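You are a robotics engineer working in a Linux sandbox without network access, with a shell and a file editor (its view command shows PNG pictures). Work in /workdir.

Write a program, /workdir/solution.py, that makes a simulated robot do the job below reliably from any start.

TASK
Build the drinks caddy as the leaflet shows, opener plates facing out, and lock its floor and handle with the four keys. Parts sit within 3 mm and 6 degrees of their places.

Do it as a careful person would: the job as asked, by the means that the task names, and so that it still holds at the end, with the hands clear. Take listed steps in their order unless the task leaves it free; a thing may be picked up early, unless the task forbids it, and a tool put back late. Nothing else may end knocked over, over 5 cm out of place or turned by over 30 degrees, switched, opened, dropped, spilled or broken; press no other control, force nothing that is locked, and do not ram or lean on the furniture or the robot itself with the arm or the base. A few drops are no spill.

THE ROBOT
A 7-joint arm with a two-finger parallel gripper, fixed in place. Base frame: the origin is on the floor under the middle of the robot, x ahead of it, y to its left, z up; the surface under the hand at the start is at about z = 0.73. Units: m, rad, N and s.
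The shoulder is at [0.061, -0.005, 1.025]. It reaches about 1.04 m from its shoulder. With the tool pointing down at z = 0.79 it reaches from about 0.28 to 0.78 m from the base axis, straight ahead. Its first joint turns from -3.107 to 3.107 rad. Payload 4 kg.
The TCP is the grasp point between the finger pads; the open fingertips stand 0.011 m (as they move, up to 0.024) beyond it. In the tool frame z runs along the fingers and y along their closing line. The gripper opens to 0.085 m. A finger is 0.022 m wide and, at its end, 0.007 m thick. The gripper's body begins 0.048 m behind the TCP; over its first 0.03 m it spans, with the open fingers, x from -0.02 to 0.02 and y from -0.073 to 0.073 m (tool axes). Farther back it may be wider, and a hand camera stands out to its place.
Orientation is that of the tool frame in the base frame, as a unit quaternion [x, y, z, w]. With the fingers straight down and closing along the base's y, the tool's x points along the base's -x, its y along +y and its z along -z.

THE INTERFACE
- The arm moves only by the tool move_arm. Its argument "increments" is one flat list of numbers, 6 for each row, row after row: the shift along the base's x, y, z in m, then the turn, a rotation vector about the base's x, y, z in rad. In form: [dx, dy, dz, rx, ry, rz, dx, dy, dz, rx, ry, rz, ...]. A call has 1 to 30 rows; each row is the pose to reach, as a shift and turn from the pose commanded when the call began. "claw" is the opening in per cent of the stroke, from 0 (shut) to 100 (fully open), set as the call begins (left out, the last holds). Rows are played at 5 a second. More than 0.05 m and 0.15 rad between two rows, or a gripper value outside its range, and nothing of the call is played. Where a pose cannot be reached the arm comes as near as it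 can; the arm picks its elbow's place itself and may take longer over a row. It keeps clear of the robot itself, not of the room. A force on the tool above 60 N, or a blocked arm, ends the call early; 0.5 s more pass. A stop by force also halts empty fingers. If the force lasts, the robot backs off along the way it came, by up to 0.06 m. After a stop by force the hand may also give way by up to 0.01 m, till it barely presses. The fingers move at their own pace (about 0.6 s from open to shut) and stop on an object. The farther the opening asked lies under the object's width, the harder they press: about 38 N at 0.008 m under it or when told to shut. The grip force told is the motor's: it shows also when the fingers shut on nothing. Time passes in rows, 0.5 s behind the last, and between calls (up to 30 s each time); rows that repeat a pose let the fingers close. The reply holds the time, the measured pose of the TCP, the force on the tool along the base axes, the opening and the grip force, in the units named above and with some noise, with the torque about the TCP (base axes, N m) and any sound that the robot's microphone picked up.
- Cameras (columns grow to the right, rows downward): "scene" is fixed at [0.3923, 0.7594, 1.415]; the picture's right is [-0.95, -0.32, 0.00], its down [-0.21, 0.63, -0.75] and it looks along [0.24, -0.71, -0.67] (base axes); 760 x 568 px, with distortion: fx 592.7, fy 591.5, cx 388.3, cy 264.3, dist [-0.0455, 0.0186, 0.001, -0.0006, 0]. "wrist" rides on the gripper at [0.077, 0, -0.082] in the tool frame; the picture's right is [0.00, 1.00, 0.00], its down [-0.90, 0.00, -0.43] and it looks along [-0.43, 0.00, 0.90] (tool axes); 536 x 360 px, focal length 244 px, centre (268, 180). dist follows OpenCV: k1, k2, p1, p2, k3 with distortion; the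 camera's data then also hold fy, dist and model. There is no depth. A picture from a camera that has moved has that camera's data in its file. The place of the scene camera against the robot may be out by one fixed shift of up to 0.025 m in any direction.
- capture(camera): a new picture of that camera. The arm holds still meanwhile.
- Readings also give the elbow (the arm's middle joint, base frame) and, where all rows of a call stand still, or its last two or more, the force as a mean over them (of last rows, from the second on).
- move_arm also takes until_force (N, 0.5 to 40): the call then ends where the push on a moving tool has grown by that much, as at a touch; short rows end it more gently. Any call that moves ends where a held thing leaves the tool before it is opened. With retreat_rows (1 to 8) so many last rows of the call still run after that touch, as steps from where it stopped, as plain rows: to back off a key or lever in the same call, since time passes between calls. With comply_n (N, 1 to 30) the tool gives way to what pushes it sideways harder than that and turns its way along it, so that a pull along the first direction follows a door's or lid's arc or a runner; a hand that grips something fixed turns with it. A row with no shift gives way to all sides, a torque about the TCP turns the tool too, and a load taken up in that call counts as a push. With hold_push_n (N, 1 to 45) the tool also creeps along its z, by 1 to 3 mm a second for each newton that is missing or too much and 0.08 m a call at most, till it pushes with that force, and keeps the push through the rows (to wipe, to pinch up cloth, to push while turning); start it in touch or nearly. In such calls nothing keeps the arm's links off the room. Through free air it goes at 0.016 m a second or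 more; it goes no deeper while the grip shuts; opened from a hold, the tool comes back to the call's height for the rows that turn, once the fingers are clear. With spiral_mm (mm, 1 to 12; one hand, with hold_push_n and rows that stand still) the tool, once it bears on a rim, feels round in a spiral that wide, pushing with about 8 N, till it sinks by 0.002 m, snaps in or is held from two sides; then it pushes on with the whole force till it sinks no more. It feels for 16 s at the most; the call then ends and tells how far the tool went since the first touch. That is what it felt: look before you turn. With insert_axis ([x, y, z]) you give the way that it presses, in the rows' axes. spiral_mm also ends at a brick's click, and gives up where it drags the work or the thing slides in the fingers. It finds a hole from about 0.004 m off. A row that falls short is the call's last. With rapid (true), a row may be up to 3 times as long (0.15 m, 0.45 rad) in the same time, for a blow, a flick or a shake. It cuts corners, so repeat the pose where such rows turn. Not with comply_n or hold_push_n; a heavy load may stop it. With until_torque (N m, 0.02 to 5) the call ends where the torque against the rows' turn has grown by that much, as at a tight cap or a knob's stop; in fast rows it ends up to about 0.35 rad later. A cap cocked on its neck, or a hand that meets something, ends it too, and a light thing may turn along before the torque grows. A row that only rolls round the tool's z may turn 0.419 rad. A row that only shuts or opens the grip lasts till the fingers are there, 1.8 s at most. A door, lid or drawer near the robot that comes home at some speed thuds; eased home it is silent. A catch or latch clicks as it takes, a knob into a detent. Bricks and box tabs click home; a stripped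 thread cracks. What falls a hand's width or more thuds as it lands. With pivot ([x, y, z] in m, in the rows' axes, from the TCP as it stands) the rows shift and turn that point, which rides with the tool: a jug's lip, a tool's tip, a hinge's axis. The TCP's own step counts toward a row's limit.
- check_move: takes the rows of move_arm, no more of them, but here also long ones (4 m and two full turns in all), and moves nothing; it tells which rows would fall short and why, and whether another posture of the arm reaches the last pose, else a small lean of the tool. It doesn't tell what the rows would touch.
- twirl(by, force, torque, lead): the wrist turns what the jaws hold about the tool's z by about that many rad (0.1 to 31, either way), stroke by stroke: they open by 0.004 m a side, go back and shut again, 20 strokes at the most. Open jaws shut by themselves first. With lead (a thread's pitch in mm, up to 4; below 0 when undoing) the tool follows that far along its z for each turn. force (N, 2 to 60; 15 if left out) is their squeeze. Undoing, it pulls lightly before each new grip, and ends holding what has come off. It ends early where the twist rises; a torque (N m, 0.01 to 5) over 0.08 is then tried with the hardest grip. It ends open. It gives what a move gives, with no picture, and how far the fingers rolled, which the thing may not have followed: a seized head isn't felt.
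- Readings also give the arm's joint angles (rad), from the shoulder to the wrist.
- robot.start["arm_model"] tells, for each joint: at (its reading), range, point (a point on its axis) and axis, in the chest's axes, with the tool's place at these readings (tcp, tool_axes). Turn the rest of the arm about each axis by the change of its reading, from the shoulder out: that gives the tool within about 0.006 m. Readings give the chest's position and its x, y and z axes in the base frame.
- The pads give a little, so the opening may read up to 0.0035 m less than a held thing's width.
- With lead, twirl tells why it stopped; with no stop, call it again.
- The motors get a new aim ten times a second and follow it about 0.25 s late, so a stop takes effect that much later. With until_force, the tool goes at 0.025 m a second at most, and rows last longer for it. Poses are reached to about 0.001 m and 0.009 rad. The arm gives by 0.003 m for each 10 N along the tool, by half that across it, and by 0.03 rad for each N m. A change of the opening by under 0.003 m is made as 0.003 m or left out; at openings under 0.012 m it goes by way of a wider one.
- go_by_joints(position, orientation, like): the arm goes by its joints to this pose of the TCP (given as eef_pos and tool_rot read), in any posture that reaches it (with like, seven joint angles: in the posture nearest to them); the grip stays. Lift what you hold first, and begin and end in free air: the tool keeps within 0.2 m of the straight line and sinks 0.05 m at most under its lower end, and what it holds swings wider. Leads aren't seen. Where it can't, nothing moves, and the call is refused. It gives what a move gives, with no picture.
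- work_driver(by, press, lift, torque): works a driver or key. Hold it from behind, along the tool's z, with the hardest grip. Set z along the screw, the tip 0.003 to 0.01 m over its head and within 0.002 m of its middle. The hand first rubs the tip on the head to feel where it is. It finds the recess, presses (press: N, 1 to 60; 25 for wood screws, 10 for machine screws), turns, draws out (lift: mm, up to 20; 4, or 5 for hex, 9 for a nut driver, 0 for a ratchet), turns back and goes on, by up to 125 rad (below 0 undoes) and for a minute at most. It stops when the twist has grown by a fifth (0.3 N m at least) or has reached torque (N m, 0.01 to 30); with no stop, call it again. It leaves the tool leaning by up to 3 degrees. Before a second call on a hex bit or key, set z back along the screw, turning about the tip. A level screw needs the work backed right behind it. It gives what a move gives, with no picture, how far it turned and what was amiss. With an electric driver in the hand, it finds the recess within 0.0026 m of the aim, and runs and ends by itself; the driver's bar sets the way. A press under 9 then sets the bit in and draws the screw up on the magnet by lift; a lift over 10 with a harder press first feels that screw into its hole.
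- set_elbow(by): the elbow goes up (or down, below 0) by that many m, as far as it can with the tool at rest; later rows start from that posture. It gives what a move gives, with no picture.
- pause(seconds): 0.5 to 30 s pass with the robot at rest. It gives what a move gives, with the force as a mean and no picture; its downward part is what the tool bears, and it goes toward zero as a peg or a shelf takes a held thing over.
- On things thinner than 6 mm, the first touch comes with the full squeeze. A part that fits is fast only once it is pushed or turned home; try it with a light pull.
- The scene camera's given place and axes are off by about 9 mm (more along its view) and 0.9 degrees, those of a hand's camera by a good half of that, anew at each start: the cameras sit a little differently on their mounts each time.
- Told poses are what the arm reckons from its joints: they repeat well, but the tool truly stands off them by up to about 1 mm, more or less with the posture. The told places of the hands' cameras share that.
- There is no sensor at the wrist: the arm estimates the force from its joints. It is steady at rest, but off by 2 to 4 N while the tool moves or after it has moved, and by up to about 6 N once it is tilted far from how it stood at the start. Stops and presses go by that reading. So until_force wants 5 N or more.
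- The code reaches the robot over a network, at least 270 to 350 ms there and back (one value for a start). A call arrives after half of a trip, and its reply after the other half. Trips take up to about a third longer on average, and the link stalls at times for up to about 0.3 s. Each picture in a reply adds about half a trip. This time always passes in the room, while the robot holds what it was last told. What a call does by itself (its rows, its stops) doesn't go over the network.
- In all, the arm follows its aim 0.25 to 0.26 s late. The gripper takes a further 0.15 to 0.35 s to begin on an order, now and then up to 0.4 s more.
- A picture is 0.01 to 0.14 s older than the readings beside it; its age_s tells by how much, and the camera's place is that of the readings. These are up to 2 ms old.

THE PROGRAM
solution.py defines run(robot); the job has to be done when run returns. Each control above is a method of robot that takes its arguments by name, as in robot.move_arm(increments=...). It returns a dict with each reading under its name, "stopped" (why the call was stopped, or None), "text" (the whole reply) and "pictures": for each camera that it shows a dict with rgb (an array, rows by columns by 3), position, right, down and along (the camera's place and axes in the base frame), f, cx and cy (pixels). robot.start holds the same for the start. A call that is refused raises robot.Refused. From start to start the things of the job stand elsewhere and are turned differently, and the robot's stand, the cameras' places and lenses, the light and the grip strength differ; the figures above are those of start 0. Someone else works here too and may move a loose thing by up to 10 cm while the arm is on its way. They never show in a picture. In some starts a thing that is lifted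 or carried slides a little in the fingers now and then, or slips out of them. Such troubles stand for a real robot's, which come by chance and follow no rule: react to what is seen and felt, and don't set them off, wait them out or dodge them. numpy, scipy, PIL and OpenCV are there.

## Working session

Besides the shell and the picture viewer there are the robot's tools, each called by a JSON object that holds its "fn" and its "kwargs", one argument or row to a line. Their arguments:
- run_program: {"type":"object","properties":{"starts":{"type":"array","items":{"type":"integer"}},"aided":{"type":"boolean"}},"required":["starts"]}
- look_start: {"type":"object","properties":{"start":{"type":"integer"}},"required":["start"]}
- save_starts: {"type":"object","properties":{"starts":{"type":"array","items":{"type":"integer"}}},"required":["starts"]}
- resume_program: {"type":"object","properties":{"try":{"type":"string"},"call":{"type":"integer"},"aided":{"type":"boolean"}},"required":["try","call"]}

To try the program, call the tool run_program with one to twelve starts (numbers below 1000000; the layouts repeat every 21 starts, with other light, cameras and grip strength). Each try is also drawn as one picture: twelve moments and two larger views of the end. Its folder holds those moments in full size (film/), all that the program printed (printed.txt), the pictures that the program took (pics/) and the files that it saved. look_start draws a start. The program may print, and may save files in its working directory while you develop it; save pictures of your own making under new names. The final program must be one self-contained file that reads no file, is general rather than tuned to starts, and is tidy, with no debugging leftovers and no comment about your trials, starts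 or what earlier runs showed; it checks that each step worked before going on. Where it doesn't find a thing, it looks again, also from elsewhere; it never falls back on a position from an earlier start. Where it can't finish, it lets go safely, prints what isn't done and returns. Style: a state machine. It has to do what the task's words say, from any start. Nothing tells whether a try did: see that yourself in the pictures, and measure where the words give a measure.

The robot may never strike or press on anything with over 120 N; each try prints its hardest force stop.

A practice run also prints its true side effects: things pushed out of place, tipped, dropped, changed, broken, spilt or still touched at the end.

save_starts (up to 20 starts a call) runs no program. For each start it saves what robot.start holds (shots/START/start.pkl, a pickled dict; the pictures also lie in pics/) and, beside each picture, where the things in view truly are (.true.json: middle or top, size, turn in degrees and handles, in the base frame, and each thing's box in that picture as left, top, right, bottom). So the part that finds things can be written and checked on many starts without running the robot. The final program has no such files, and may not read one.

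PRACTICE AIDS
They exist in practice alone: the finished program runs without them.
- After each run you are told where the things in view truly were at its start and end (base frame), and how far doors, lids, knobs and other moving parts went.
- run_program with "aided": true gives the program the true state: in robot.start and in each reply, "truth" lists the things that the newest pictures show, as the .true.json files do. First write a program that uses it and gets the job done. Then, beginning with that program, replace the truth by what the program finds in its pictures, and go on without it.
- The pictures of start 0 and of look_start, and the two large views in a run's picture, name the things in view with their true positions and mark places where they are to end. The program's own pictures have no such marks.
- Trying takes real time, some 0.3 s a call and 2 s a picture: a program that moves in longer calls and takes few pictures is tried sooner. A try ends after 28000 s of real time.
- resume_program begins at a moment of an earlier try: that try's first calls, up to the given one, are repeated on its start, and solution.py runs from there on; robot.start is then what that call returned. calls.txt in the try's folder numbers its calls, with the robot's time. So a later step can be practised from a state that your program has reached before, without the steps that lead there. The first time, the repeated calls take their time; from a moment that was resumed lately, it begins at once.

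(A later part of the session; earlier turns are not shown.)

```bash
cd /workdir && ls && wc -l src/*.py dev/*.py && cat src/a_geometry.py
```

```text
build.py
d.sh
dev
pics
runs
s.sh
shots
solution.py
src
src_old1
start0
tab.py
   328 src/a_geometry.py
   256 src/b_vision.py
   193 src/c_arm.py
   285 src/d_plan.py
    21 src/e_find.py
   414 src/f_job.py
    42 dev/cal0.py
    84 dev/debug.py
    41 dev/lib.py
    15 dev/m1.py
    20 dev/m2.py
   100 dev/mock.py
    10 dev/mont.py
    14 dev/show.py
     9 dev/t1.py
    16 dev/t2.py
    22 dev/t3.py
    11 dev/t4.py
    10 dev/t_cal.py
    11 dev/t_cal2.py
    10 dev/t_gap.py
    17 dev/t_plan.py
    12 dev/t_route.py
    37 dev/v0.py
     5 dev/v1.py
    27 dev/x1.py
    47 dev/x2.py
    52 dev/x3.py
    43 dev/xbase.py
  2152 total
from copy import copy
from functools import lru_cache

import cv2
import numpy as np
from scipy.ndimage import gaussian_filter1d
from scipy.spatial.transform import Rotation

MM = 0.001
DEG = np.pi / 180
TABLE = 0.73


# ---------------------------------------------------------------- poses

def turn(vector):
    return Rotation.from_rotvec(vector).as_matrix()


def pose(position=(0, 0, 0), rotation=None):
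    out = np.eye(4)
    out[:3, 3] = position
    if rotation is not None:
        out[:3, :3] = rotation
    return out


def shift(x=0.0, y=0.0, z=0.0):
    """A translation given in millimetres."""
    return pose((x * MM, y * MM, z * MM))


def spin(x=0.0, y=0.0, z=0.0):
    """A rotation vector given in degrees."""
    return pose(rotation=turn(np.array([x, y, z]) * DEG))


def on_table(x, y, yaw):
    return pose((x, y, TABLE), turn([0, 0, yaw]))


def inv(a):
    return pose(-a[:3, :3].T @ a[:3, 3], a[:3, :3].T)


def apply(a, points):
    return np.asarray(points) @ a[:3, :3].T + a[:3, 3]


def from_step(step):
    return pose(step[:3], turn(step[3:6]))


def to_step(a):
    return np.r_[a[:3, 3], Rotation.from_matrix(a[:3, :3]).as_rotvec()]


def step_between(a, b):
    """Shift and turn, in base axes, that lead from pose a to pose b."""
    return np.r_[b[:3, 3] - a[:3, 3], Rotation.from_matrix(b[:3, :3] @ a[:3, :3].T).as_rotvec()]


def stepped(a, step):
    return pose(a[:3, 3] + step[:3], turn(step[3:]) @ a[:3, :3])


def apart(a, b):
    """Distance in millimetres and angle in degrees between two poses."""
    step = step_between(a, b)
    return np.linalg.norm(step[:3]) / MM, np.linalg.norm(step[3:]) / DEG


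def heading(a):
    return np.arctan2(a[1, 0], a[0, 0])


def levelled(a, height=TABLE):
    """The upright pose at a given height that is nearest to a."""
    return pose((a[0, 3], a[1, 3], height), turn([0, 0, heading(a)]))


def wrap(angle):
    return (angle + np.pi) % (2 * np.pi) - np.pi


def between(a, b, length, angle):
    """Evenly spaced poses after a, up to and including b."""
    step = step_between(a, b)
    count = int(np.ceil(max(np.linalg.norm(step[:3]) / length, np.linalg.norm(step[3:]) / angle, 1)))
    return [stepped(a, step * (k + 1) / count) for k in range(count)]


# ---------------------------------------------------------------- shapes

def rectangle(u0, u1, v0, v1):
    return [(u0, v0), (u1, v0), (u1, v1), (u0, v1)]


def mirrored(half):
    """A whole outline from its right half, which is listed from bottom to top."""
    return list(half) + [(-u, v) for u, v in half[::-1]]


class Shape:
    """Convex solids for hiding and collisions, and the edges that a camera can see.

    Outlines are in millimetres, counter-clockwise in the two axes that follow `axis`."""

    def __init__(self):
        self.solids, self.edges = [], []

    @staticmethod
    def _lift(axis, flat, height):
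        return np.roll(np.r_[height, flat], axis)

    def solid(self, axis, outline, low, high, spacing=7.0):
        ring = cv2.convexHull(np.array(outline, np.float32))[:, 0].astype(float)
        up = self._lift(axis, (0, 0), 1.0)
        planes, points = [np.r_[up, high * MM], np.r_[-up, -low * MM]], []
        for a, b in zip(ring, np.roll(ring, -1, 0)):
            normal = np.array([b[1] - a[1], a[0] - b[0]]) / np.linalg.norm(b - a)
            planes.append(np.r_[self._lift(axis, normal, 0), normal @ a * MM])
            for p, q in (((a, low), (b, low)), ((a, high), (b, high)), ((a, low), (a, high))):
                p, q = self._lift(axis, *p), self._lift(axis, *q)
                points.append(np.linspace(p, q, int(np.linalg.norm(q - p) / spacing) + 2) * MM)
        self.solids.append((np.array(planes), np.vstack(points)))
        return self

    def edge(self, a, b, face, other):
        self.edges.append((np.array(a) * MM, np.array(b) * MM, face, other))
        return self

    def rim(self, axis, outline, low, high, faces=(-1, 1), corners=True):
        """The edges of an extruded outline; a clockwise outline is a hole."""
        ring = np.array(outline, float)
        up = self._lift(axis, (0, 0), 1.0)
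        runs = np.roll(ring, -1, 0) - ring
        normals = [self._lift(axis, np.array([r[1], -r[0]]) / np.linalg.norm(r), 0) for r in runs]
        for k, a in enumerate(ring):
            for face in faces:
                level = high if face > 0 else low
                self.edge(self._lift(axis, a, level), self._lift(axis, a + runs[k], level), face * up, normals[k])
            bend = np.cross(normals[k - 1], normals[k]) @ up
            if corners and bend > 0.25:
                self.edge(self._lift(axis, a, low), self._lift(axis, a, high), normals[k - 1], normals[k])
        return self

    def hole(self, axis, outline, low, high):
        return self.rim(axis, outline[::-1], low, high, corners=False)

    def block(self, axis, outline, low, high):
        return self.solid(axis, outline, low, high).rim(axis, outline, low, high)


def floor_shape():
    """Origin on the table under the middle; x runs along the tenons."""
    shape = Shape().solid(2, rectangle(-68, 68, -80, 80), 12, 24).solid(2, rectangle(-112, 112, -25, 25), 12, 24)
    shape.solid(2, rectangle(-62, 62, -76, 76), 0, 12)
    shape.rim(2, mirrored([(68, -80), (68, -25), (112, -25), (112, 25), (68, 25), (68, 80)]), 12, 24)
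    for x in (-92.5, 92.5):
        shape.hole(2, rectangle(x - 6.1, x + 6.1, -6.1, 6.1), 12, 24)
    return shape


def end_shape():
    """Origin in the middle of the foot; the opener plate faces +x, the grooves -x."""
    peak = [(64, 100), (28, 201), (20, 212)]
    shape = Shape().solid(0, rectangle(-80, 80, 0, 100), -9, 9).solid(0, mirrored(peak), -9, 9)
    shape.solid(0, rectangle(-17, 17, 116, 150), 9, 11.5)
    shape.rim(0, mirrored([(80, 0), (80, 100)] + peak), -9, 9)
    shape.hole(0, rectangle(-13.7, 13.7, 172.3, 191.7), -9, 9)
    return shape


def board_shape(thickness, half):
    """A standing board: x across its faces, y along it, origin in the middle of its foot."""
    length, height = np.max(half, 0)
    shape = Shape().solid(0, rectangle(-length, length, 0, height), -thickness / 2, thickness / 2)
    return shape.rim(0, mirrored(half), -thickness / 2, thickness / 2)


def handle_shape():
    shape = Shape().block(2, rectangle(-112, 112, -13, 13), 0, 18)
    for x in (-92.5, 92.5):
        shape.hole(2, rectangle(x - 6.1, x + 6.1, -6.1, 6.1), 0, 18)
    return shape


def key_shape():
    """Origin at the tip of the shank; the head is long in y."""
    shape = Shape().solid(0, rectangle(-14, 14, 22, 42), -5.5, 5.5, 4).solid(0, rectangle(-5.5, 5.5, 0, 22), -5.5, 5.5, 4)
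    shape.rim(0, rectangle(-14, 14, 22, 42), -5.5, 5.5)
    for x in (-1, 1):
        for y in (-1, 1):
            shape.edge((5.5 * x, 5.5 * y, 2), (5.5 * x, 5.5 * y, 22), np.array([x, 0, 0]), np.array([0, y, 0]))
    return shape


def key_block_shape():
    shape = Shape().block(2, rectangle(-88, 88, -18, 18), 0, 24)
    for x in (-66, -22, 22, 66):
        shape.hole(2, rectangle(x - 6.3, x + 6.3, -6.3, 6.3), 0, 24)
    return shape


def leaflet_shape():
    """Origin in the middle of the lower edge; the sheet leans back toward +x."""
    shape = Shape().solid(1, [(0, 0), (265, 186), (0, 193)], -210, 210, 12)
    face, back = np.array([-0.819, 0, 0.574]), np.array([0.819, 0, -0.574])
    corners = [(0, -210, 0), (0, 210, 0), (186, 210, 265), (186, -210, 265)]
    for a, b in zip(corners, corners[1:] + corners[:1]):
        shape.edge(a, b, face, back)
    return shape


SHAPES = {
    "floor": floor_shape(),
    "end": end_shape(),
    "side": board_shape(8, [(75, 0), (75, 72), (3.5, 72), (3.5, 48)]),
    "cross divider": board_shape(6, [(67.5, 0), (67.5, 24), (76.5, 24), (76.5, 0), (84, 0), (84, 48), (3.5, 48), (3.5, 24)]),
    "short divider": board_shape(6, [(3.5, 24), (3.5, 0), (67, 0), (67, 48)]),
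    "handle": handle_shape(),
    "key": key_shape(),
    "rack": Shape().block(2, rectangle(-73.5, 73.5, -55, 55), 0, 26),
    "key block": key_block_shape(),
    "leaflet": leaflet_shape(),
}
RACK_SLOTS = {"end": shift(-52, 0, 8), "side": shift(4, 0, 8), "divider": shift(56, 0, 8)}


class Thing:
    def __init__(self, kind, place, shape=None):
        self.kind, self.place, self.shape = kind, place, shape or SHAPES[kind]


class Solids:
    """The convex solids of several things, gathered in one frame."""

    def __init__(self, things):
        self.planes, self.points = [], []
        for thing in things:
            for planes, points in thing.shape.solids:
                normals = planes[:, :3] @ thing.place[:3, :3].T
                self.planes.append(np.c_[normals, planes[:, 3] + normals @ thing.place[:3, 3]])
                self.points.append(apply(thing.place, points))
        self.low = np.array([p.min(0) for p in self.points]).reshape(-1, 3)
        self.high = np.array([p.max(0) for p in self.points]).reshape(-1, 3)

    def hide(self, points, eye, grow):
        """Which points lie behind a solid, seen from the eye."""
        if not self.planes or not len(points):
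            return np.zeros(len(points), bool)
        planes = np.vstack(self.planes)
        first = np.cumsum([0] + [len(p) for p in self.planes[:-1]])
        height = points @ planes[:, :3].T - planes[:, 3] - grow
        slope = (eye - points) @ planes[:, :3].T
        slope[np.abs(slope) < 1e-9] = 1e-9
        cross = -height / slope
        enter = np.maximum.reduceat(np.where(slope < 0, cross, 0), first, 1)
        leave = np.minimum.reduceat(np.where(slope > 0, cross, 1), first, 1)
        return (np.maximum(enter, 0) < np.minimum(leave, 1)).any(1)

    def gap(self, other, place, reach=0.02):
        """The least distance, up to `reach`, to another set of solids that stands at `place`."""
        best = reach
        if not self.planes:
            return best
        middle = apply(place, (other.low + other.high) / 2)
        half = (other.high - other.low) / 2 @ np.abs(place[:3, :3]).T
        spread = np.maximum(self.low[:, None] - (middle + half), (middle - half) - self.high[:, None]).max(2)
        back = inv(place)
        for i, k in zip(*np.nonzero(spread < reach)):
            if spread[i, k] < best:
                for planes, points in ((self.planes[i], apply(place, other.points[k])),
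                                       (other.planes[k], apply(back, self.points[i]))):
                    best = min(best, (points @ planes[:, :3].T - planes[:, 3]).max(1).min())
        return best


# ---------------------------------------------------------------- the hand

FULL_OPENING = 85.2
CAMERA_MOUNT = pose((0.0769, 0, -0.0803), turn([0, -25.5 * DEG, 0]) @ turn([0, 0, np.pi / 2]))


def finger_swing(opening):
    """How far the finger links are swung in, and how far the tips stand beyond the TCP (mm)."""
    out = 37 - (FULL_OPENING - opening) / 2
    return np.arcsin(37 / 57.5) - np.arcsin(out / 57.5), np.sqrt(57.5 ** 2 - out ** 2) - 33


def hand_shape(opening):
    swing, tip = finger_swing(opening)
    half = opening / 2
    knuckle = (30.6 + 31.5 * np.cos(swing) + 4.1 * np.sin(swing), -83.5 + 31.5 * np.sin(swing) - 4.1 * np.cos(swing))
    octagon = np.array([(np.cos(a), np.sin(a)) for a in (np.arange(8) + 0.5) * np.pi / 4]) * 1.08
    shape = Shape()
    for side in (-1, 1):
        def sided(outline):
            return np.array(outline) * (side, 1)

        def links(pivots):
            return sided(np.vstack([np.array(p) + 6.3 * octagon for p in pivots]))

        shape.solid(0, sided(rectangle(half, half + 7, tip - 38, tip)), -11, 11, 4)
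        shape.solid(0, sided(rectangle(half + 6, half + 14, tip - 38, tip - 8)), -11, 11, 5)
        shape.solid(0, links([(half + 7.5, tip - 42), (half + 25.5, tip - 46), knuckle, (30.6, -83.5)]), -14, 14)
        shape.solid(0, links([(half + 7.5, tip - 44.5), (13.2, -77.5)]), -19.5, 19.5)
    shape.solid(0, [(-22, -63), (22, -63), (40, -82), (40, -100), (-40, -100), (-40, -82)], -20, 20)
    shape.solid(2, 39 * octagon, -190, -96, 10).solid(2, 48 * octagon, -350, -190, 20)
    shape.solid(2, rectangle(-55, -33, -18, 18), -124, -83)
    shape.solid(1, [(-90, 63), (-80, 90), (-108, 102), (-135, 40), (-124, 38)], -16, 16)
    shape.solid(2, rectangle(35, 80, -49, 49), -168, -135, 10)
    for side in (-1, 1):
        inner, ahead, back = np.array([0, -side, 0]), np.array([0, 0, 1]), np.array([-1, 0, 0])
        shape.edge((-10, side * half, tip), (10, side * half, tip), inner, ahead)
        shape.edge((-11, side * half, tip - 2), (-11, side * half, tip - 30), inner, back)
        shape.edge((11, side * (half + 0.5), tip), (11, side * (half + 6), tip), -back, ahead)
    return shape


def grasp(point, toward, tilt, roll=0.0, opening=28.0):
    """The tool's pose over an upright part, with the middle of the fingertips at `point` (mm).

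    The camera stands toward the bearing `toward`; `tilt` swings the fingertips to the camera's
    side and `roll` swings them along the closing line (all in degrees)."""
    return (shift(*point) @ spin(z=toward) @ spin(y=-tilt) @ spin(x=180 + roll)
            @ shift(z=-finger_swing(opening)[1]))
```

```bash
cd /workdir && cat src/d_plan.py
```

```text
# ---------------------------------------------------------------- grips and seats

HALF_TURN = spin(z=180)
ENOUGH, PLENTY = 3.0, 9.0


class Grip:
    """A way to hold a part. `cost` tells, in millimetres of clearance, how much less it is liked."""

    def __init__(self, width, point, toward, tilt=0, roll=0, cost=0.0, spare=18, approach=40.0):
        self.width, self.cost, self.approach = width, cost, approach
        self.wide, self.loose = width + spare, width + 9
        self.tool = grasp(point, toward, tilt, roll, width)


def key_grip(tilt, cost):
    """Across the head, with the pads set outward so that they stay off the end."""
    lean = abs(tilt) * DEG
    return Grip(28, (11 * np.cos(lean) - 4, 0, 23.5 + 11 * np.sin(lean)), 0, tilt, cost=cost, spare=14)


END_GRIPS = [Grip(18, (0, 0, 165), toward, tilt, cost=abs(tilt) / 5, approach=60)
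             for toward in (90, -90) for tilt in (0, 10, 20, -10)]
SIDE_GRIPS = [Grip(8, (0, along * sense, 48), 90 * sense, tilt, cost=abs(tilt) / 5 + abs(along - 16) / 8)
              for sense in (1, -1) for along in (16, 28, 0) for tilt in (0, 12, -10)]
CROSS_GRIPS = [Grip(6, (0, along * sense, 29), 90 * sense, tilt, cost=abs(tilt) / 5 + abs(along - 22) / 8)
               for sense in (1, -1) for along in (22, 0) for tilt in (0, 12, 24)]
SHORT_GRIPS = [Grip(6, (0, along * sense, 34), 90 * sense, tilt)
               for sense in (1, -1) for along, tilt in ((36, 15), (42, 15), (46, 20), (42, 10))]
LOW_KEY_GRIPS = [key_grip(tilt, cost) for tilt, cost in ((-27, 0), (-24, 0.5), (-31, 0.5))]
HIGH_KEY_GRIPS = [key_grip(tilt, abs(tilt + 10) / 8) for tilt in (-10, 0, -20, -30)]
THREAD_GRIPS = [Grip(26, (-26, 0, 6), 0, tilt, cost=abs(tilt - 25) / 8, spare=12) for tilt in (25, 15)]
PUSH_GRIPS = [Grip(26, (52, 0, 5), 0, tilt, spare=12) for tilt in (18, 10)]
DRAG_GRIPS = [Grip(50, (98, 0, 6), toward, tilt, cost=abs(tilt) / 5, spare=14) for toward in (0, 180) for tilt in (0, -15, 15)]
PARK_GRIPS = {
    "key": [Grip(width, (0, 0, 24), toward, tilt, cost=abs(tilt) / 8 + toward / 90, spare=14)
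            for width, toward in ((28, 0), (11, 90)) for tilt in (0, -18, 18, -32, 32)],
    "handle": [Grip(26, (along, 0, 7.5), 0, 0, roll, cost=abs(roll) / 4 + abs(along) / 30, spare=12)
               for along in (0, 40, -40) for roll in (0, 8, -8, 14, -14)],
}


class Seat:
    """A part's way home: its poses in the caddy's frame, of which the last two bound the insertion.

    `mouths` are the depths of that insertion at which the part has to find an opening."""

    def __init__(self, name, kind, manner, home, steps, grips, side=1, mouths=()):
        self.name, self.kind, self.manner, self.grips, self.mouths = name, kind, manner, grips, mouths
        self.mirror = np.eye(4) if side > 0 else HALF_TURN
        self.home = self.mirror @ home
        self.way = [self.mirror @ step @ home for step in steps]


def end_askew(hand, depth, aside, angle):
    """An end whose mortise has its leading wall (on the side `hand`) at `depth` and `aside` of the tenon's flank."""
    return shift(depth, hand * (25 + aside)) @ spin(z=hand * angle) @ shift(9, -hand * 25.5)


def end_seat(name, side, hand):
    outside = end_askew(hand, 117, 3.5, 9) @ shift(-77)
    seat = Seat(name, "end", "slide", shift(77), [raised(outside, 32), outside, shift()], END_GRIPS, side)
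    seat.hand = hand
    return seat


def table_seat(kind, place, grips):
    return Seat(f"{kind}'s spot on the table", kind, "park", place, [shift(z=32), shift()], grips)


def leaflet_steps():
    """The leaflet's steps in order; each lists the seats of which one is to be filled."""
    home, along = shift(), spin(z=90)
    sides = {"left": 1, "right": -1}
    key_way = [shift(14, 0, 38), shift(-0.5, 0, 26), shift(-0.5)]
    steps = [[end_seat(f"{name} end", side, hand) for hand in (1, -1)] for name, side in sides.items()]
    steps += [[Seat(f"{name} floor key", "key", "lower", shift(92.5, 0, 2), key_way, LOW_KEY_GRIPS, side, [4])]
              for name, side in sides.items()]
    steps += [[Seat(f"{name} side", "side", "lower", shift(0, 72, 24) @ along, [shift(z=96), shift(z=80), home],
                    SIDE_GRIPS, side, [4])] for name, side in (("far", -1), ("near", 1))]
    steps.append([Seat("cross divider", "cross divider", "lower", shift(z=48), [shift(z=66), shift(z=52), home],
                       CROSS_GRIPS, 1, [4, 28])])
    steps.append([Seat("short divider", "short divider", "drop", shift(z=48) @ along,
                       [shift(z=64) @ spin(z=askew), shift(z=52), shift(z=12)], SHORT_GRIPS, 1, [4, 28])
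                  for askew in (20, -20)])
    steps.append([Seat("handle's first end", "handle", "thread", shift(-77, 0, 173), [shift(-140), shift(-125), home],
                       THREAD_GRIPS, side, [4]) for side in (1, -1)])
    steps.append([Seat("handle", "handle", "push", shift(z=173), [shift(-77), shift(-49), home], PUSH_GRIPS, side, [5])
                  for side in (1, -1)])
    steps += [[Seat(f"{name} handle key", "key", "lower", shift(92.5, 0, 169), key_way, HIGH_KEY_GRIPS, side, [4])]
              for name, side in sides.items()]
    return steps


def flips(kind):
    return [np.eye(4)] + [HALF_TURN] * (kind != "end")


@lru_cache(maxsize=None)
def body(kind):
    return Solids([Thing(kind, np.eye(4))])


def pick_margin(space, place, grip, least=-np.inf):
    tools = [place @ grip.tool, raised(place @ grip.tool, grip.approach)]
    margin = min(reach_margin(tools[0]) + 2, reach_margin(tools[1]) + 8)
    return margin if margin < least else min(margin, space.sweep(bare_hand(grip.wide), tools, least))


def put_margin(space, kind, way, grip, least=-np.inf):
    tools = [place @ grip.tool for place in way]
    margin = min(reach_margin(tool) for tool in tools)
    if margin < least:
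        return margin
    margin = min([margin] + [space.far.gap(body(kind), place) / MM for place in way])
    return margin if margin < least else min(margin, space.sweep(bare_hand(grip.loose), tools, least))


class Errand:
    """One part, taken with one grip (from its other side if `flip` is a half turn) to one seat."""

    def __init__(self, part, flip, grip, seat, merit=0.0):
        self.part, self.flip, self.grip, self.seat, self.merit = part, flip, grip, seat, merit


def best_errand(parts, seats, frame, things, built):
    """The errand with the most room for the hand, or None if none has enough."""
    best = None
    for part in parts:
        others = [t for t in things if t is not part]
        fixed = [t for t in built if t is not part]
        putting = Space(others, fixed)
        picking = Space(others, fixed if part in built else [])
        for seat in seats:
            way = [frame @ place for place in seat.way]
            for grip in sorted(seat.grips, key=lambda g: g.cost):
                least = max(ENOUGH, best.merit + grip.cost) if best else ENOUGH
                put = min(put_margin(putting, part.kind, way, grip, least), PLENTY) if least < PLENTY else 0
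                for flip in flips(part.kind) if put > least else []:
                    place = part.place @ flip
                    if seat.manner in ("push", "drag") and max(apart(place, way[0])) > 25:
                        continue
                    margin = min(put, pick_margin(picking, place, grip, least))
                    twists = sum(abs(attitude(p @ grip.tool)[2]) for p in (place, way[-1]))
                    merit = margin - grip.cost - 0.2 * twists
                    if margin > ENOUGH and (best is None or merit > best.merit):
                        best = Errand(part, flip, grip, seat, merit)
    return best


# ---------------------------------------------------------------- what to do next

WORK_ZONE = Shape().solid(2, rectangle(-165, 165, -86, 86), 0, 60)


class Bench:
    """What stands where on the table, and which steps of the leaflet are left."""

    def __init__(self):
        self.steps = leaflet_steps()
        self.things, self.built = [], []
        self.ground, self.site = None, None

    @property
    def frame(self):
        return self.built[0].place

    def others(self, *things):
        return [t for t in self.things if t not in things]

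    def loose(self, *kinds):
        return [t for t in self.things if t.kind in kinds and t not in self.built]

    def next_errand(self):
        """Clears the work zone, draws the floor to a site where all steps can be done, then follows the leaflet."""
        if len(self.built) > 1:
            self.site = self.frame
        elif self.site is None:
            self.site = self._pick_site()
        return self._clearing() or self._dragging() or self._building()

    def _clearing(self):
        for part in self.loose(*PARK_GRIPS):
            grips = THREAD_GRIPS if part.kind == "handle" else PARK_GRIPS["key"]
            if not self._well_placed(part, part.place, self._finished_space(part), grips, ENOUGH):
                errand = self._parking(part)
                if errand:
                    return errand
        return None

    def _dragging(self):
        if max(apart(self.frame, self.site)) < 4:
            return None
        errand = self._drag_to(self.site, self.things)
        if errand is None:
            raise Trouble("there is no room to draw the floor to its site")
        return errand

    def _building(self):
        seats = self.steps[0]
        kind = seats[0].kind
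        parts = [t for t in self.built if t.kind == kind] if seats[0].manner == "push" else self.loose(kind)
        if kind in ("end", "side") and parts:
            parts = [min(parts, key=lambda t: apart(t.place, self.frame @ seats[0].home)[0])]
        errand = best_errand(parts, seats, self.frame, self.things, self.built)
        for part in parts:
            if errand is None and kind in PARK_GRIPS and part not in self.built:
                errand = self._parking(part)
        if errand is None:
            raise Trouble(f"there is no way to bring the {seats[0].name} to its place")
        return errand

    def _drag_to(self, site, things):
        steps = [inv(self.frame) @ p for p in [self.frame] + between(self.frame, site, 0.02, 0.1)]
        seat = Seat("floor's site", "floor", "drag", shift(), steps, DRAG_GRIPS)
        turned = Seat(seat.name, "floor", "drag", HALF_TURN, steps, DRAG_GRIPS)
        return best_errand(self.built, [seat, turned], self.frame, things, self.built)

    def _pick_site(self):
        """The nearest place for the floor at which every step is in reach and has room."""
        fixed = [t for t in self.things if t.kind not in PARK_GRIPS]
        spread = np.arange(-90, 91, 15)
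        moves = sorted(((x, y, yaw) for x in spread for y in spread for yaw in (0, -7, 7, -14, 14)),
                       key=lambda m: np.hypot(m[0], m[1]) + 3 * abs(m[2]))
        for need in (ENOUGH + 2.5, ENOUGH + 0.5):
            for x, y, yaw in moves:
                site = shift(x, y) @ self.frame @ spin(z=yaw)
                if self._workable(site, fixed, need) and (not (x or y or yaw) or self._drag_to(site, fixed)):
                    return site
        raise Trouble("there is no place with room to build the caddy")

    def _workable(self, site, fixed, need):
        """Tries each step against reach and the things that stay; the caddy itself leaves room for the hand."""
        for seats in self.steps[2:4] + self.steps[:2] + self.steps[4:]:
            around = [t for t in fixed if t.kind not in ("floor", "end", seats[0].kind)]
            space = Space(around)
            if not any(put_margin(space, seat.kind, [site @ p for p in seat.way], grip, need) >= need
                       for seat in seats for grip in seat.grips):
                return False
        return True

    def _finished_space(self, part):
        """The space around a loose part once the caddy stands."""
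        caddy = [Thing("floor", self.site)] + [Thing(s[0].kind, self.site @ s[0].home) for s in leaflet_steps()[:8]]
        return Space(caddy + self.others(part, *self.built))

    def _well_placed(self, part, place, space, grips, need):
        """Whether a part is out of the work zone, and can be taken when its turn comes."""
        zones = Solids([Thing("zone", p, WORK_ZONE) for p in (self.site, self.frame)])
        return zones.gap(body(part.kind), place) / MM > need + 2 and any(
            pick_margin(space, place @ flip, grip, need) > need for grip in grips for flip in flips(part.kind))

    def _spots(self, part):
        """Bare places on the table, the nearest first."""
        around = Solids(self.others(part))
        corners = np.array([t.place[:2, 3] for t in self.things if t.kind != "leaflet"])
        grid = np.mgrid[tuple(slice(a, b, 0.02) for a, b in zip(corners.min(0) - 0.02, corners.max(0)))].reshape(2, -1).T
        for x, y in grid[np.argsort(np.linalg.norm(grid - part.place[:2, 3], axis=1))]:
            for yaw in np.arctan2(y, x) + np.array([0, 90, 180, -90, 45, -45]) * DEG:
                place = on_table(x, y, yaw)
                if around.gap(body(part.kind), place) > 15 * MM and self.ground.bare(part.kind, place):
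                    yield place

    def _parking(self, part):
        grips, space = PARK_GRIPS[part.kind], self._finished_space(part)
        around = Space(self.others(part))
        grips = [g for g in grips if any(pick_margin(around, part.place @ f, g, ENOUGH) > ENOUGH for f in flips(part.kind))]
        later = THREAD_GRIPS if part.kind == "handle" else LOW_KEY_GRIPS
        for place in self._spots(part) if grips else []:
            if self._well_placed(part, place, space, later, PLENTY):
                seats = [table_seat(part.kind, inv(self.frame) @ place, grips)]
                errand = best_errand([part], seats, self.frame, self.things, self.built)
                if errand:
                    return errand
        return None

    def resting_spot(self, part, grips):
        """A place to stand a held part, with room for the hand at each of some grips."""
        space = Space(self.others(part))
        for place in self._spots(part):
            if all(put_margin(space, part.kind, [raised(place, 32), place], g, PLENTY - 2) > PLENTY - 2 for g in grips):
                return place
        raise Trouble(f"there is no room to put the {part.kind} down")
```

```bash
cd /workdir && cat src/f_job.py
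```

```text
# ---------------------------------------------------------------- the job

SURVEY = [(0.48, 0.15), (0.48, -0.17), (0.66, -0.17), (0.66, 0.15), (0.62, 0.45), (0.46, 0.47)]
SURVEY_OPENING = 30
UP = np.array([0.0, 0.0, 1.0])
LEADS = {"end": [(0, 0, 18)], "side": [(0, -75, 0), (0, 75, 0)], "cross divider": [(0, -72, 0), (0, 72, 0)],
         "handle": [(112, 0, 9)]}
NUDGES = [(0, 0), (0, 0), (-1.2, 0), (1.2, 0), (0, 1.2), (0, -1.2)]
SETBACKS = 12


def overhead(x, y, height=1.15, bearing=0.0, tilt=25.5):
    """The tool's pose that puts the camera at a point; with the usual tilt it looks straight down."""
    rotation = (spin(z=bearing) @ spin(y=-tilt))[:3, :3] @ DOWN
    return pose(np.array([x, y, height]) - rotation @ CAMERA_MOUNT[:3, 3], rotation)


def swaying(mouth):
    """Depths and sideways offsets (mm) that spiral slowly through the mouth of an opening."""
    share = np.linspace(0, 1, 26)
    radius, angle = np.interp(share, (0, 0.2, 0.9, 1), (0, 1, 1.9, 0)), share * 8 * np.pi
    return list(zip(mouth - 1.5 + 6 * share, radius * np.cos(angle), radius * np.sin(angle)))


def straight(first, last, pace):
    return [(depth, 0, 0) for depth in np.linspace(first, last, int(np.ceil(abs(last - first) / pace)) + 1)[1:]]


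class Job:
    """The state machine: each state does its work and returns the next one."""

    def __init__(self, robot):
        self.arm, self.bench = Arm(robot), Bench()
        self.errand, self.hold = None, None
        self.exit, self.tries, self.setbacks = [], 0, 0

    # ------------------------------------------------------------ helpers

    def way(self):
        return [self.bench.frame @ place for place in self.errand.seat.way]

    def tool_for(self, place):
        return place @ inv(self.hold)

    def leads(self):
        """The points of the held part that enter first, in the tool's frame."""
        return apply(self.hold, np.array(LEADS.get(self.errand.part.kind, [(0, 0, 0)])) * MM)

    def pads(self):
        """The middle of the finger pads, in the tool's frame."""
        return shift(z=finger_swing(self.errand.grip.width)[1] - 10)

    def present_grip(self):
        grip = copy(self.errand.grip)
        grip.tool = inv(self.hold)
        return grip

    def retry(self, reason):
        self.tries += 1
        print("!! retry", reason)
        if self.tries >= len(NUDGES):
            raise Trouble(reason)

    def route(self, target, opening=None):
        part = [self.errand.part] if self.hold is not None else []
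        bodies = [bare_hand(round(self.arm.opening if part else opening))]
        bodies += [Solids([Thing(t.kind, shift(z=0) @ self.hold)]) for t in part]
        space = Space(self.bench.others(*part), [t for t in self.bench.built if t not in part])
        return space.route(bodies, self.arm.tool, target)

    def follow(self, corners, opening=None):
        """Goes through the corners of a route, with the held part or with the fingers at `opening`."""
        self.exit = []
        for corner in corners:
            if max(apart(self.arm.tool, corner)) > 1:
                self.exit = [self.arm.tool]
                self.arm.move(corner, 0.045 if self.hold is None else 0.03)
                self.exit = []
            if self.hold is not None:
                self.check_hold()
            elif abs(self.arm.opening - opening) > 2:
                self.arm.set_opening(opening)

    def bring(self, place):
        """Carries the held part to a place, and looks at it before the way down."""
        self.follow(self.route(self.tool_for(place))[:-1])
        self.refit_hold(self.arm.look())
        self.follow(self.route(self.tool_for(place)))

    def look_round(self):
        views = []
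        for spot in SURVEY:
            self.follow(self.route(overhead(*spot), SURVEY_OPENING), SURVEY_OPENING)
            views.append(self.arm.look())
        return views

    def holding(self):
        return -4.5 < self.arm.opening - self.errand.grip.width < 2.5

    def check_hold(self):
        self.errand.part.place = self.arm.tool @ self.hold
        if not self.holding():
            raise Trouble(f"the {self.errand.part.kind} is not in the fingers")

    def close(self):
        """Grasps the part; the fingers centre it, and leave it as it stood between them otherwise."""
        grip = self.errand.grip
        resting = inv(self.arm.tool) @ self.errand.part.place
        self.arm.set_opening(0)
        self.hold = from_step(to_step(resting @ grip.tool) * (1, 0, 1, 0, 1, 0)) @ inv(grip.tool)
        self.check_hold()

    def let_go(self):
        self.arm.set_opening(self.errand.grip.loose)
        self.hold = None
        self.exit = [raised(self.arm.aim, self.errand.grip.approach)]

    def touch_down(self, height):
        """Lowers the held part onto the table, which levels it, and opens the fingers a little."""
        part = self.errand.part
        self.exit = [self.arm.aim]
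        if not self.arm.feel(-UP, [height - 4, height + 6], [4, 0.6], 7):
            raise Trouble(f"the {part.kind} does not meet the table")
        self.check_hold()
        if part.place[2, 3] - TABLE > 6 * MM:
            raise Trouble(f"the {part.kind} meets something above the table")
        self.let_go()
        part.place = levelled(part.place)

    def regrip(self, view):
        """Takes the part anew where it stands between the fingers."""
        part, grip = self.errand.part, self.errand.grip
        self.refit(view, [part])
        if max(apart(self.arm.tool, part.place @ grip.tool)) > 3:
            self.arm.move(part.place @ grip.tool, 0.008)
        self.close()

    def slide(self, places, pace):
        """Slides the held part over the table through some places, `pace` millimetres at a time."""
        places = [levelled(p) for p in [self.errand.part.place] + places]
        tool = inv(places[0]) @ raised(self.arm.aim, 0.2)
        if not self.arm.play([p @ tool for a, b in zip(places, places[1:]) for p in between(a, b, pace * MM, 0.7 * pace * DEG)]):
            raise Trouble(f"the {self.errand.part.kind} does not slide")
        self.check_hold()

    def refit(self, view, things, shifts=(0,)):
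        """Corrects the place of standing things that move as one; they may have slid by `shifts` along their x."""
        fit = fit_on_table([view], things, self.bench.others(*things), [(x, 0, 0, 0, 0, 0) for x in shifts])
        if fit.score < 0.55:
            raise Trouble(f"the {things[0].kind} is not where it was")
        fit.adopt()
        return fit

    def refit_caddy(self, view, shifts=(0,)):
        return self.refit(view, [t for t in self.bench.built if t is not self.errand.part], shifts)

    def refit_hold(self, view):
        """The part is taken to sit as it did, unless the picture shows that it has slid between the pads."""
        part = self.errand.part
        part.place = view.tool @ self.hold
        others = Solids(self.bench.others(part))
        down = view.tool[:3, :3].T @ -UP
        frame = view.tool @ self.pads() @ spin(y=np.arctan2(down[0], down[2]) / DEG)
        fit = Fit([view], [part], others, frame, [0.1, 0.15, 0.1, 0.1, 0.08, 0.1])
        seeds = [(0, 0)] + [(z, a) for z in (-8, 0, 8, 16, 24) for a in (0, -10, 10, -20, 20, -30, 30)] * bool(fit.score < 0.7)
        slid = max((Fit([view], [part], others, frame, [0.7, 0.15, 4, 0.1, 4, 0.1], {0: 2, 2: 5, 4: 6}, (0, 0, z, 0, a, 0))
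                    for z, a in seeds), key=lambda f: f.score - 0.002 * np.abs(f.offset).sum())
        print("    slid?", round(fit.score, 2), round(slid.score, 2), slid.offset)
        if slid.score > fit.score + 0.15:
            fit = slid
        part.place = fit.moved()[0].place
        self.hold = inv(view.tool) @ part.place
        return fit

    def sight(self):
        """Measures the held part and the caddy in one picture."""
        view = self.arm.look()
        self.refit_hold(view)
        self.refit_caddy(view)

    def hold_serves(self):
        """Whether the part can be put in as it sits in the fingers."""
        part, grip = self.errand.part, self.errand.grip
        slip = np.abs(to_step(inv(self.pads()) @ self.hold @ grip.tool @ self.pads())) / Fit.UNIT
        space = Space(self.bench.others(part), [t for t in self.bench.built if t is not part])
        return slip.max() < (3 if part.kind == "key" else 7) and put_margin(space, part.kind, self.way(), self.present_grip()) > 2

    def entered(self, depth):
        """Whether the held part's leading points have come that far along their way in."""
        start, home = self.way()[-2:]
        run = (home[:3, 3] - start[:3, 3]) / np.linalg.norm(home[:3, 3] - start[:3, 3])
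        gone = (apply(self.arm.tool, self.leads()) - apply(self.tool_for(start), self.leads())) @ run / MM
        print("    gone", gone, "of", round(depth, 1))
        return gone.min() > depth

    # ------------------------------------------------------------ states

    def survey(self):
        """Finds the floor, calibrates the hand camera on it, and finds everything else."""
        self.arm.move(raised(self.arm.tool, max(1.04 - self.arm.tool[2, 3], 0) / MM))
        self.arm.swing_to(overhead(*SURVEY[0]))
        views = self.look_round()
        floor = find_floor(views)
        x, y = floor.place[:2, 3]
        for bearing, tilt in ((70, 20), (-70, 10)):
            self.arm.move(overhead(x - 0.03, y, 1.12, bearing, tilt))
            views.append(self.arm.look())
        calibrate(views, floor, [])
        self.bench.things, self.bench.built = [floor], [floor]
        take_stock(self.bench, views)
        self.follow(self.route(overhead(x + 0.03, y, 0.95, 0, 10), SURVEY_OPENING), SURVEY_OPENING)
        views.append(self.arm.look())
        calibrate(views, floor, self.bench.others(floor))
        centre_fingers(views)
        return self.choose

    def choose(self):
        if not self.bench.steps:
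            return self.inspect
        self.errand = self.bench.next_errand()
        return self.approach

    def approach(self):
        part, grip, flip = self.errand.part, self.errand.grip, self.errand.flip
        if part.kind == "floor":
            self.errand.grip = grip = copy(grip)
            grip.tool, self.errand.seat.way = flip @ grip.tool, [p @ flip for p in self.errand.seat.way]
        else:
            part.place = part.place @ flip
        self.follow(self.route(raised(part.place @ grip.tool, grip.approach), grip.wide), grip.wide)
        view = self.arm.look()
        if self.errand.seat.manner == "push":
            self.refit_caddy(view)
        self.refit(view, [part])
        self.arm.settle(raised(part.place @ grip.tool, grip.approach))
        return self.take

    def take(self):
        part, manner = self.errand.part, self.errand.seat.manner
        self.exit, self.tries = [self.arm.aim], 0
        if self.arm.feel(-UP, [self.errand.grip.approach], [5], 12):
            raise Trouble(f"the fingers met something at the {part.kind}")
        way = self.way()
        self.close()
        if manner == "drag":
            self.slide(way[-1:], 5)
            return self.leave
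        return self.align if manner == "push" else self.lift

    def lift(self):
        self.arm.move(raised(self.arm.aim, 35), 0.012)
        self.check_hold()
        return self.carry

    def carry(self):
        self.bring(self.way()[0])
        return {"park": self.park, "slide": self.stand_end}.get(self.errand.seat.manner, self.align)

    def park(self):
        self.refit_hold(self.arm.look())
        self.arm.settle(self.tool_for(self.way()[0]))
        self.touch_down(32)
        return self.leave

    def leave(self):
        """Lets go of a part that stands on the table, and sees that it stays there."""
        part = self.errand.part
        if self.hold is not None:
            self.let_go()
        self.arm.move(self.exit[0], 0.012)
        part.place = levelled(part.place)
        self.refit(self.arm.look(), [part])
        return self.choose

    def reseat(self):
        """Stands a part that sits badly in the fingers on the table, and takes it anew."""
        spot = self.bench.resting_spot(self.errand.part, [self.present_grip(), self.errand.grip])
        self.bring(raised(spot, 32))
        self.touch_down(32)
        self.regrip(self.arm.look())
        return self.lift

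    def stand_end(self):
        """Stands the end on the table before its tenon and takes it anew, so that it is truly upright."""
        self.sight()
        self.arm.settle(self.tool_for(self.way()[0]), self.leads().mean(0))
        self.touch_down(32)
        view = self.arm.look()
        self.refit_caddy(view)
        self.regrip(view)
        return self.hook_end

    def hook_end(self):
        """Lays one wall of the mortise against the tenon and swings the other wall round its corner."""
        seat, before = self.errand.seat, self.bench.frame
        self.exit = [self.arm.aim, raised(self.arm.aim, 35)]
        moves = [(117, 3.5, 9), (107.3, 3.5, 9), (107.3, -1.5, 9), (105, -2.3, 0), (98, -1.6, -0.7)]
        self.slide([before @ seat.mirror @ end_askew(seat.hand, *move) for move in moves], 1.5)
        self.refit_caddy(self.arm.look(), (0, -10 * seat.mirror[0, 0]))
        if abs((inv(before) @ self.bench.frame)[0, 3]) < 4 * MM:
            return self.slide_end
        self.retry(f"the {seat.name} does not go on its tenon")
        self.slide([self.errand.part.place @ shift(10)], 2)
        return self.hook_end

    def slide_end(self):
        self.slide([self.bench.frame @ self.errand.seat.home @ shift(x) for x in (26, -3)], 3)
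        return self.release

    def align(self):
        self.sight()
        if self.errand.seat.manner != "push" and not self.hold_serves():
            self.retry(f"the {self.errand.part.kind} keeps sliding in the fingers")
            return self.reseat
        a, b = NUDGES[self.tries]
        nudge = shift(0, b, a) if self.errand.part.kind == "handle" else shift(a, b, 0)
        self.exit = [self.arm.aim]
        for _ in range(3):
            target, lead = self.tool_for(self.way()[1] @ nudge), self.leads().mean(0)
            error = np.linalg.norm(apply(target, lead) - apply(self.arm.tool, lead)) / MM
            self.arm.settle(target, lead)
            if error < 2:
                break
            self.sight()
        return self.insert

    def insert(self):
        """Goes in slowly, swaying at each mouth, and sees after each that the part has passed it."""
        seat, kind = self.errand.seat, self.errand.part.kind
        start, home = self.way()[-2:]
        length = apart(start, home)[0]
        axes = start[:3, :3] @ (np.eye(3) if kind == "handle" else np.array([[0, 1, 0], [0, 0, 1], [-1, 0, 0]]))
        entry, depth, force = self.arm.aim, 0.0, 10 if kind == "handle" else 15
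        self.exit = [entry] + self.exit

        def advance(rows):
            free = self.arm.play([pose(axes @ row * MM) @ entry for row in rows], until_force=force)
            self.check_hold()
            return free

        passed = True
        for mouth in seat.mouths if kind != "key" or self.tries else []:
            beyond = min(mouth + 11, length)
            passed = advance(straight(depth, mouth - 1.5, 4) + swaying(mouth) + straight(mouth + 4.5, beyond, 2.5))
            depth = beyond
            if passed and kind != "key":
                self.sight()
                passed = self.entered(mouth + 5)
            if not passed:
                break
        if passed:
            rows = straight(0, 10, 1.5) if depth == 0 else []
            rows += straight(max(depth, 10), length - 4, 5) if length - depth > 4 else []
            advance(rows + straight(length - 4, length + 3, 1.5) if seat.manner == "lower" else rows + [(length, 0, 0)])
            if self.entered(length - 3.5):
                return self.release
        self.retry(f"the {seat.name} does not go in")
        self.arm.move(entry, 0.008)
        return self.align

    def release(self):
        part, seat = self.errand.part, self.errand.seat
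        back = self.tool_for(self.way()[0])
        self.let_go()
        part.place = self.bench.frame @ seat.home
        if part.kind == "key":
            self.exit = [back]
        self.arm.move(self.exit[0], 0.015)
        self.exit = []
        return self.check

    def check(self):
        part, seat = self.errand.part, self.errand.seat
        view = self.arm.look()
        self.refit_caddy(view)
        part.place = self.bench.frame @ seat.home
        fit = Fit([view], [part], Solids(self.bench.others(part)), part.place, [2, 2, 3, 1, 1, 1], {0: 5, 1: 5, 2: 8})
        tight = Fit([view], [part], Solids(self.bench.others(part)), part.place, [.7, .7, .5, .3, .3, .3])
        print("    seated", round(tight.score, 2), round(fit.score, 2), fit.count, fit.offset.round(1))
        if part not in self.bench.built:
            self.bench.built.append(part)
        self.bench.steps.pop(0)
        return self.choose

    def inspect(self):
        x, y = self.bench.frame[:2, 3]
        self.follow(self.route(overhead(x - 0.1, y, 1.2), SURVEY_OPENING), SURVEY_OPENING)
        self.arm.look()
        print("Done: the caddy is built and locked.")

    def recover(self):
        """Backs out into free air and looks the table over again."""
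        if self.hold is not None and (not self.holding() or self.errand.seat.manner in ("push", "drag")):
            self.let_go()
        for place in self.exit:
            self.arm.play(glide(self.arm.aim, place, 0.01, 0.05))
        take_stock(self.bench, self.look_round(), self.errand.part if self.hold is not None else None)
        return self.choose if self.hold is None else self.reseat


def run(robot):
    job = Job(robot)
    state = job.survey
    while state:
        try:
            state = state()
        except Trouble as trouble:
            job.setbacks += 1
            state = job.recover
            if job.setbacks > 0:
                print("Not done:", trouble)
                return
```

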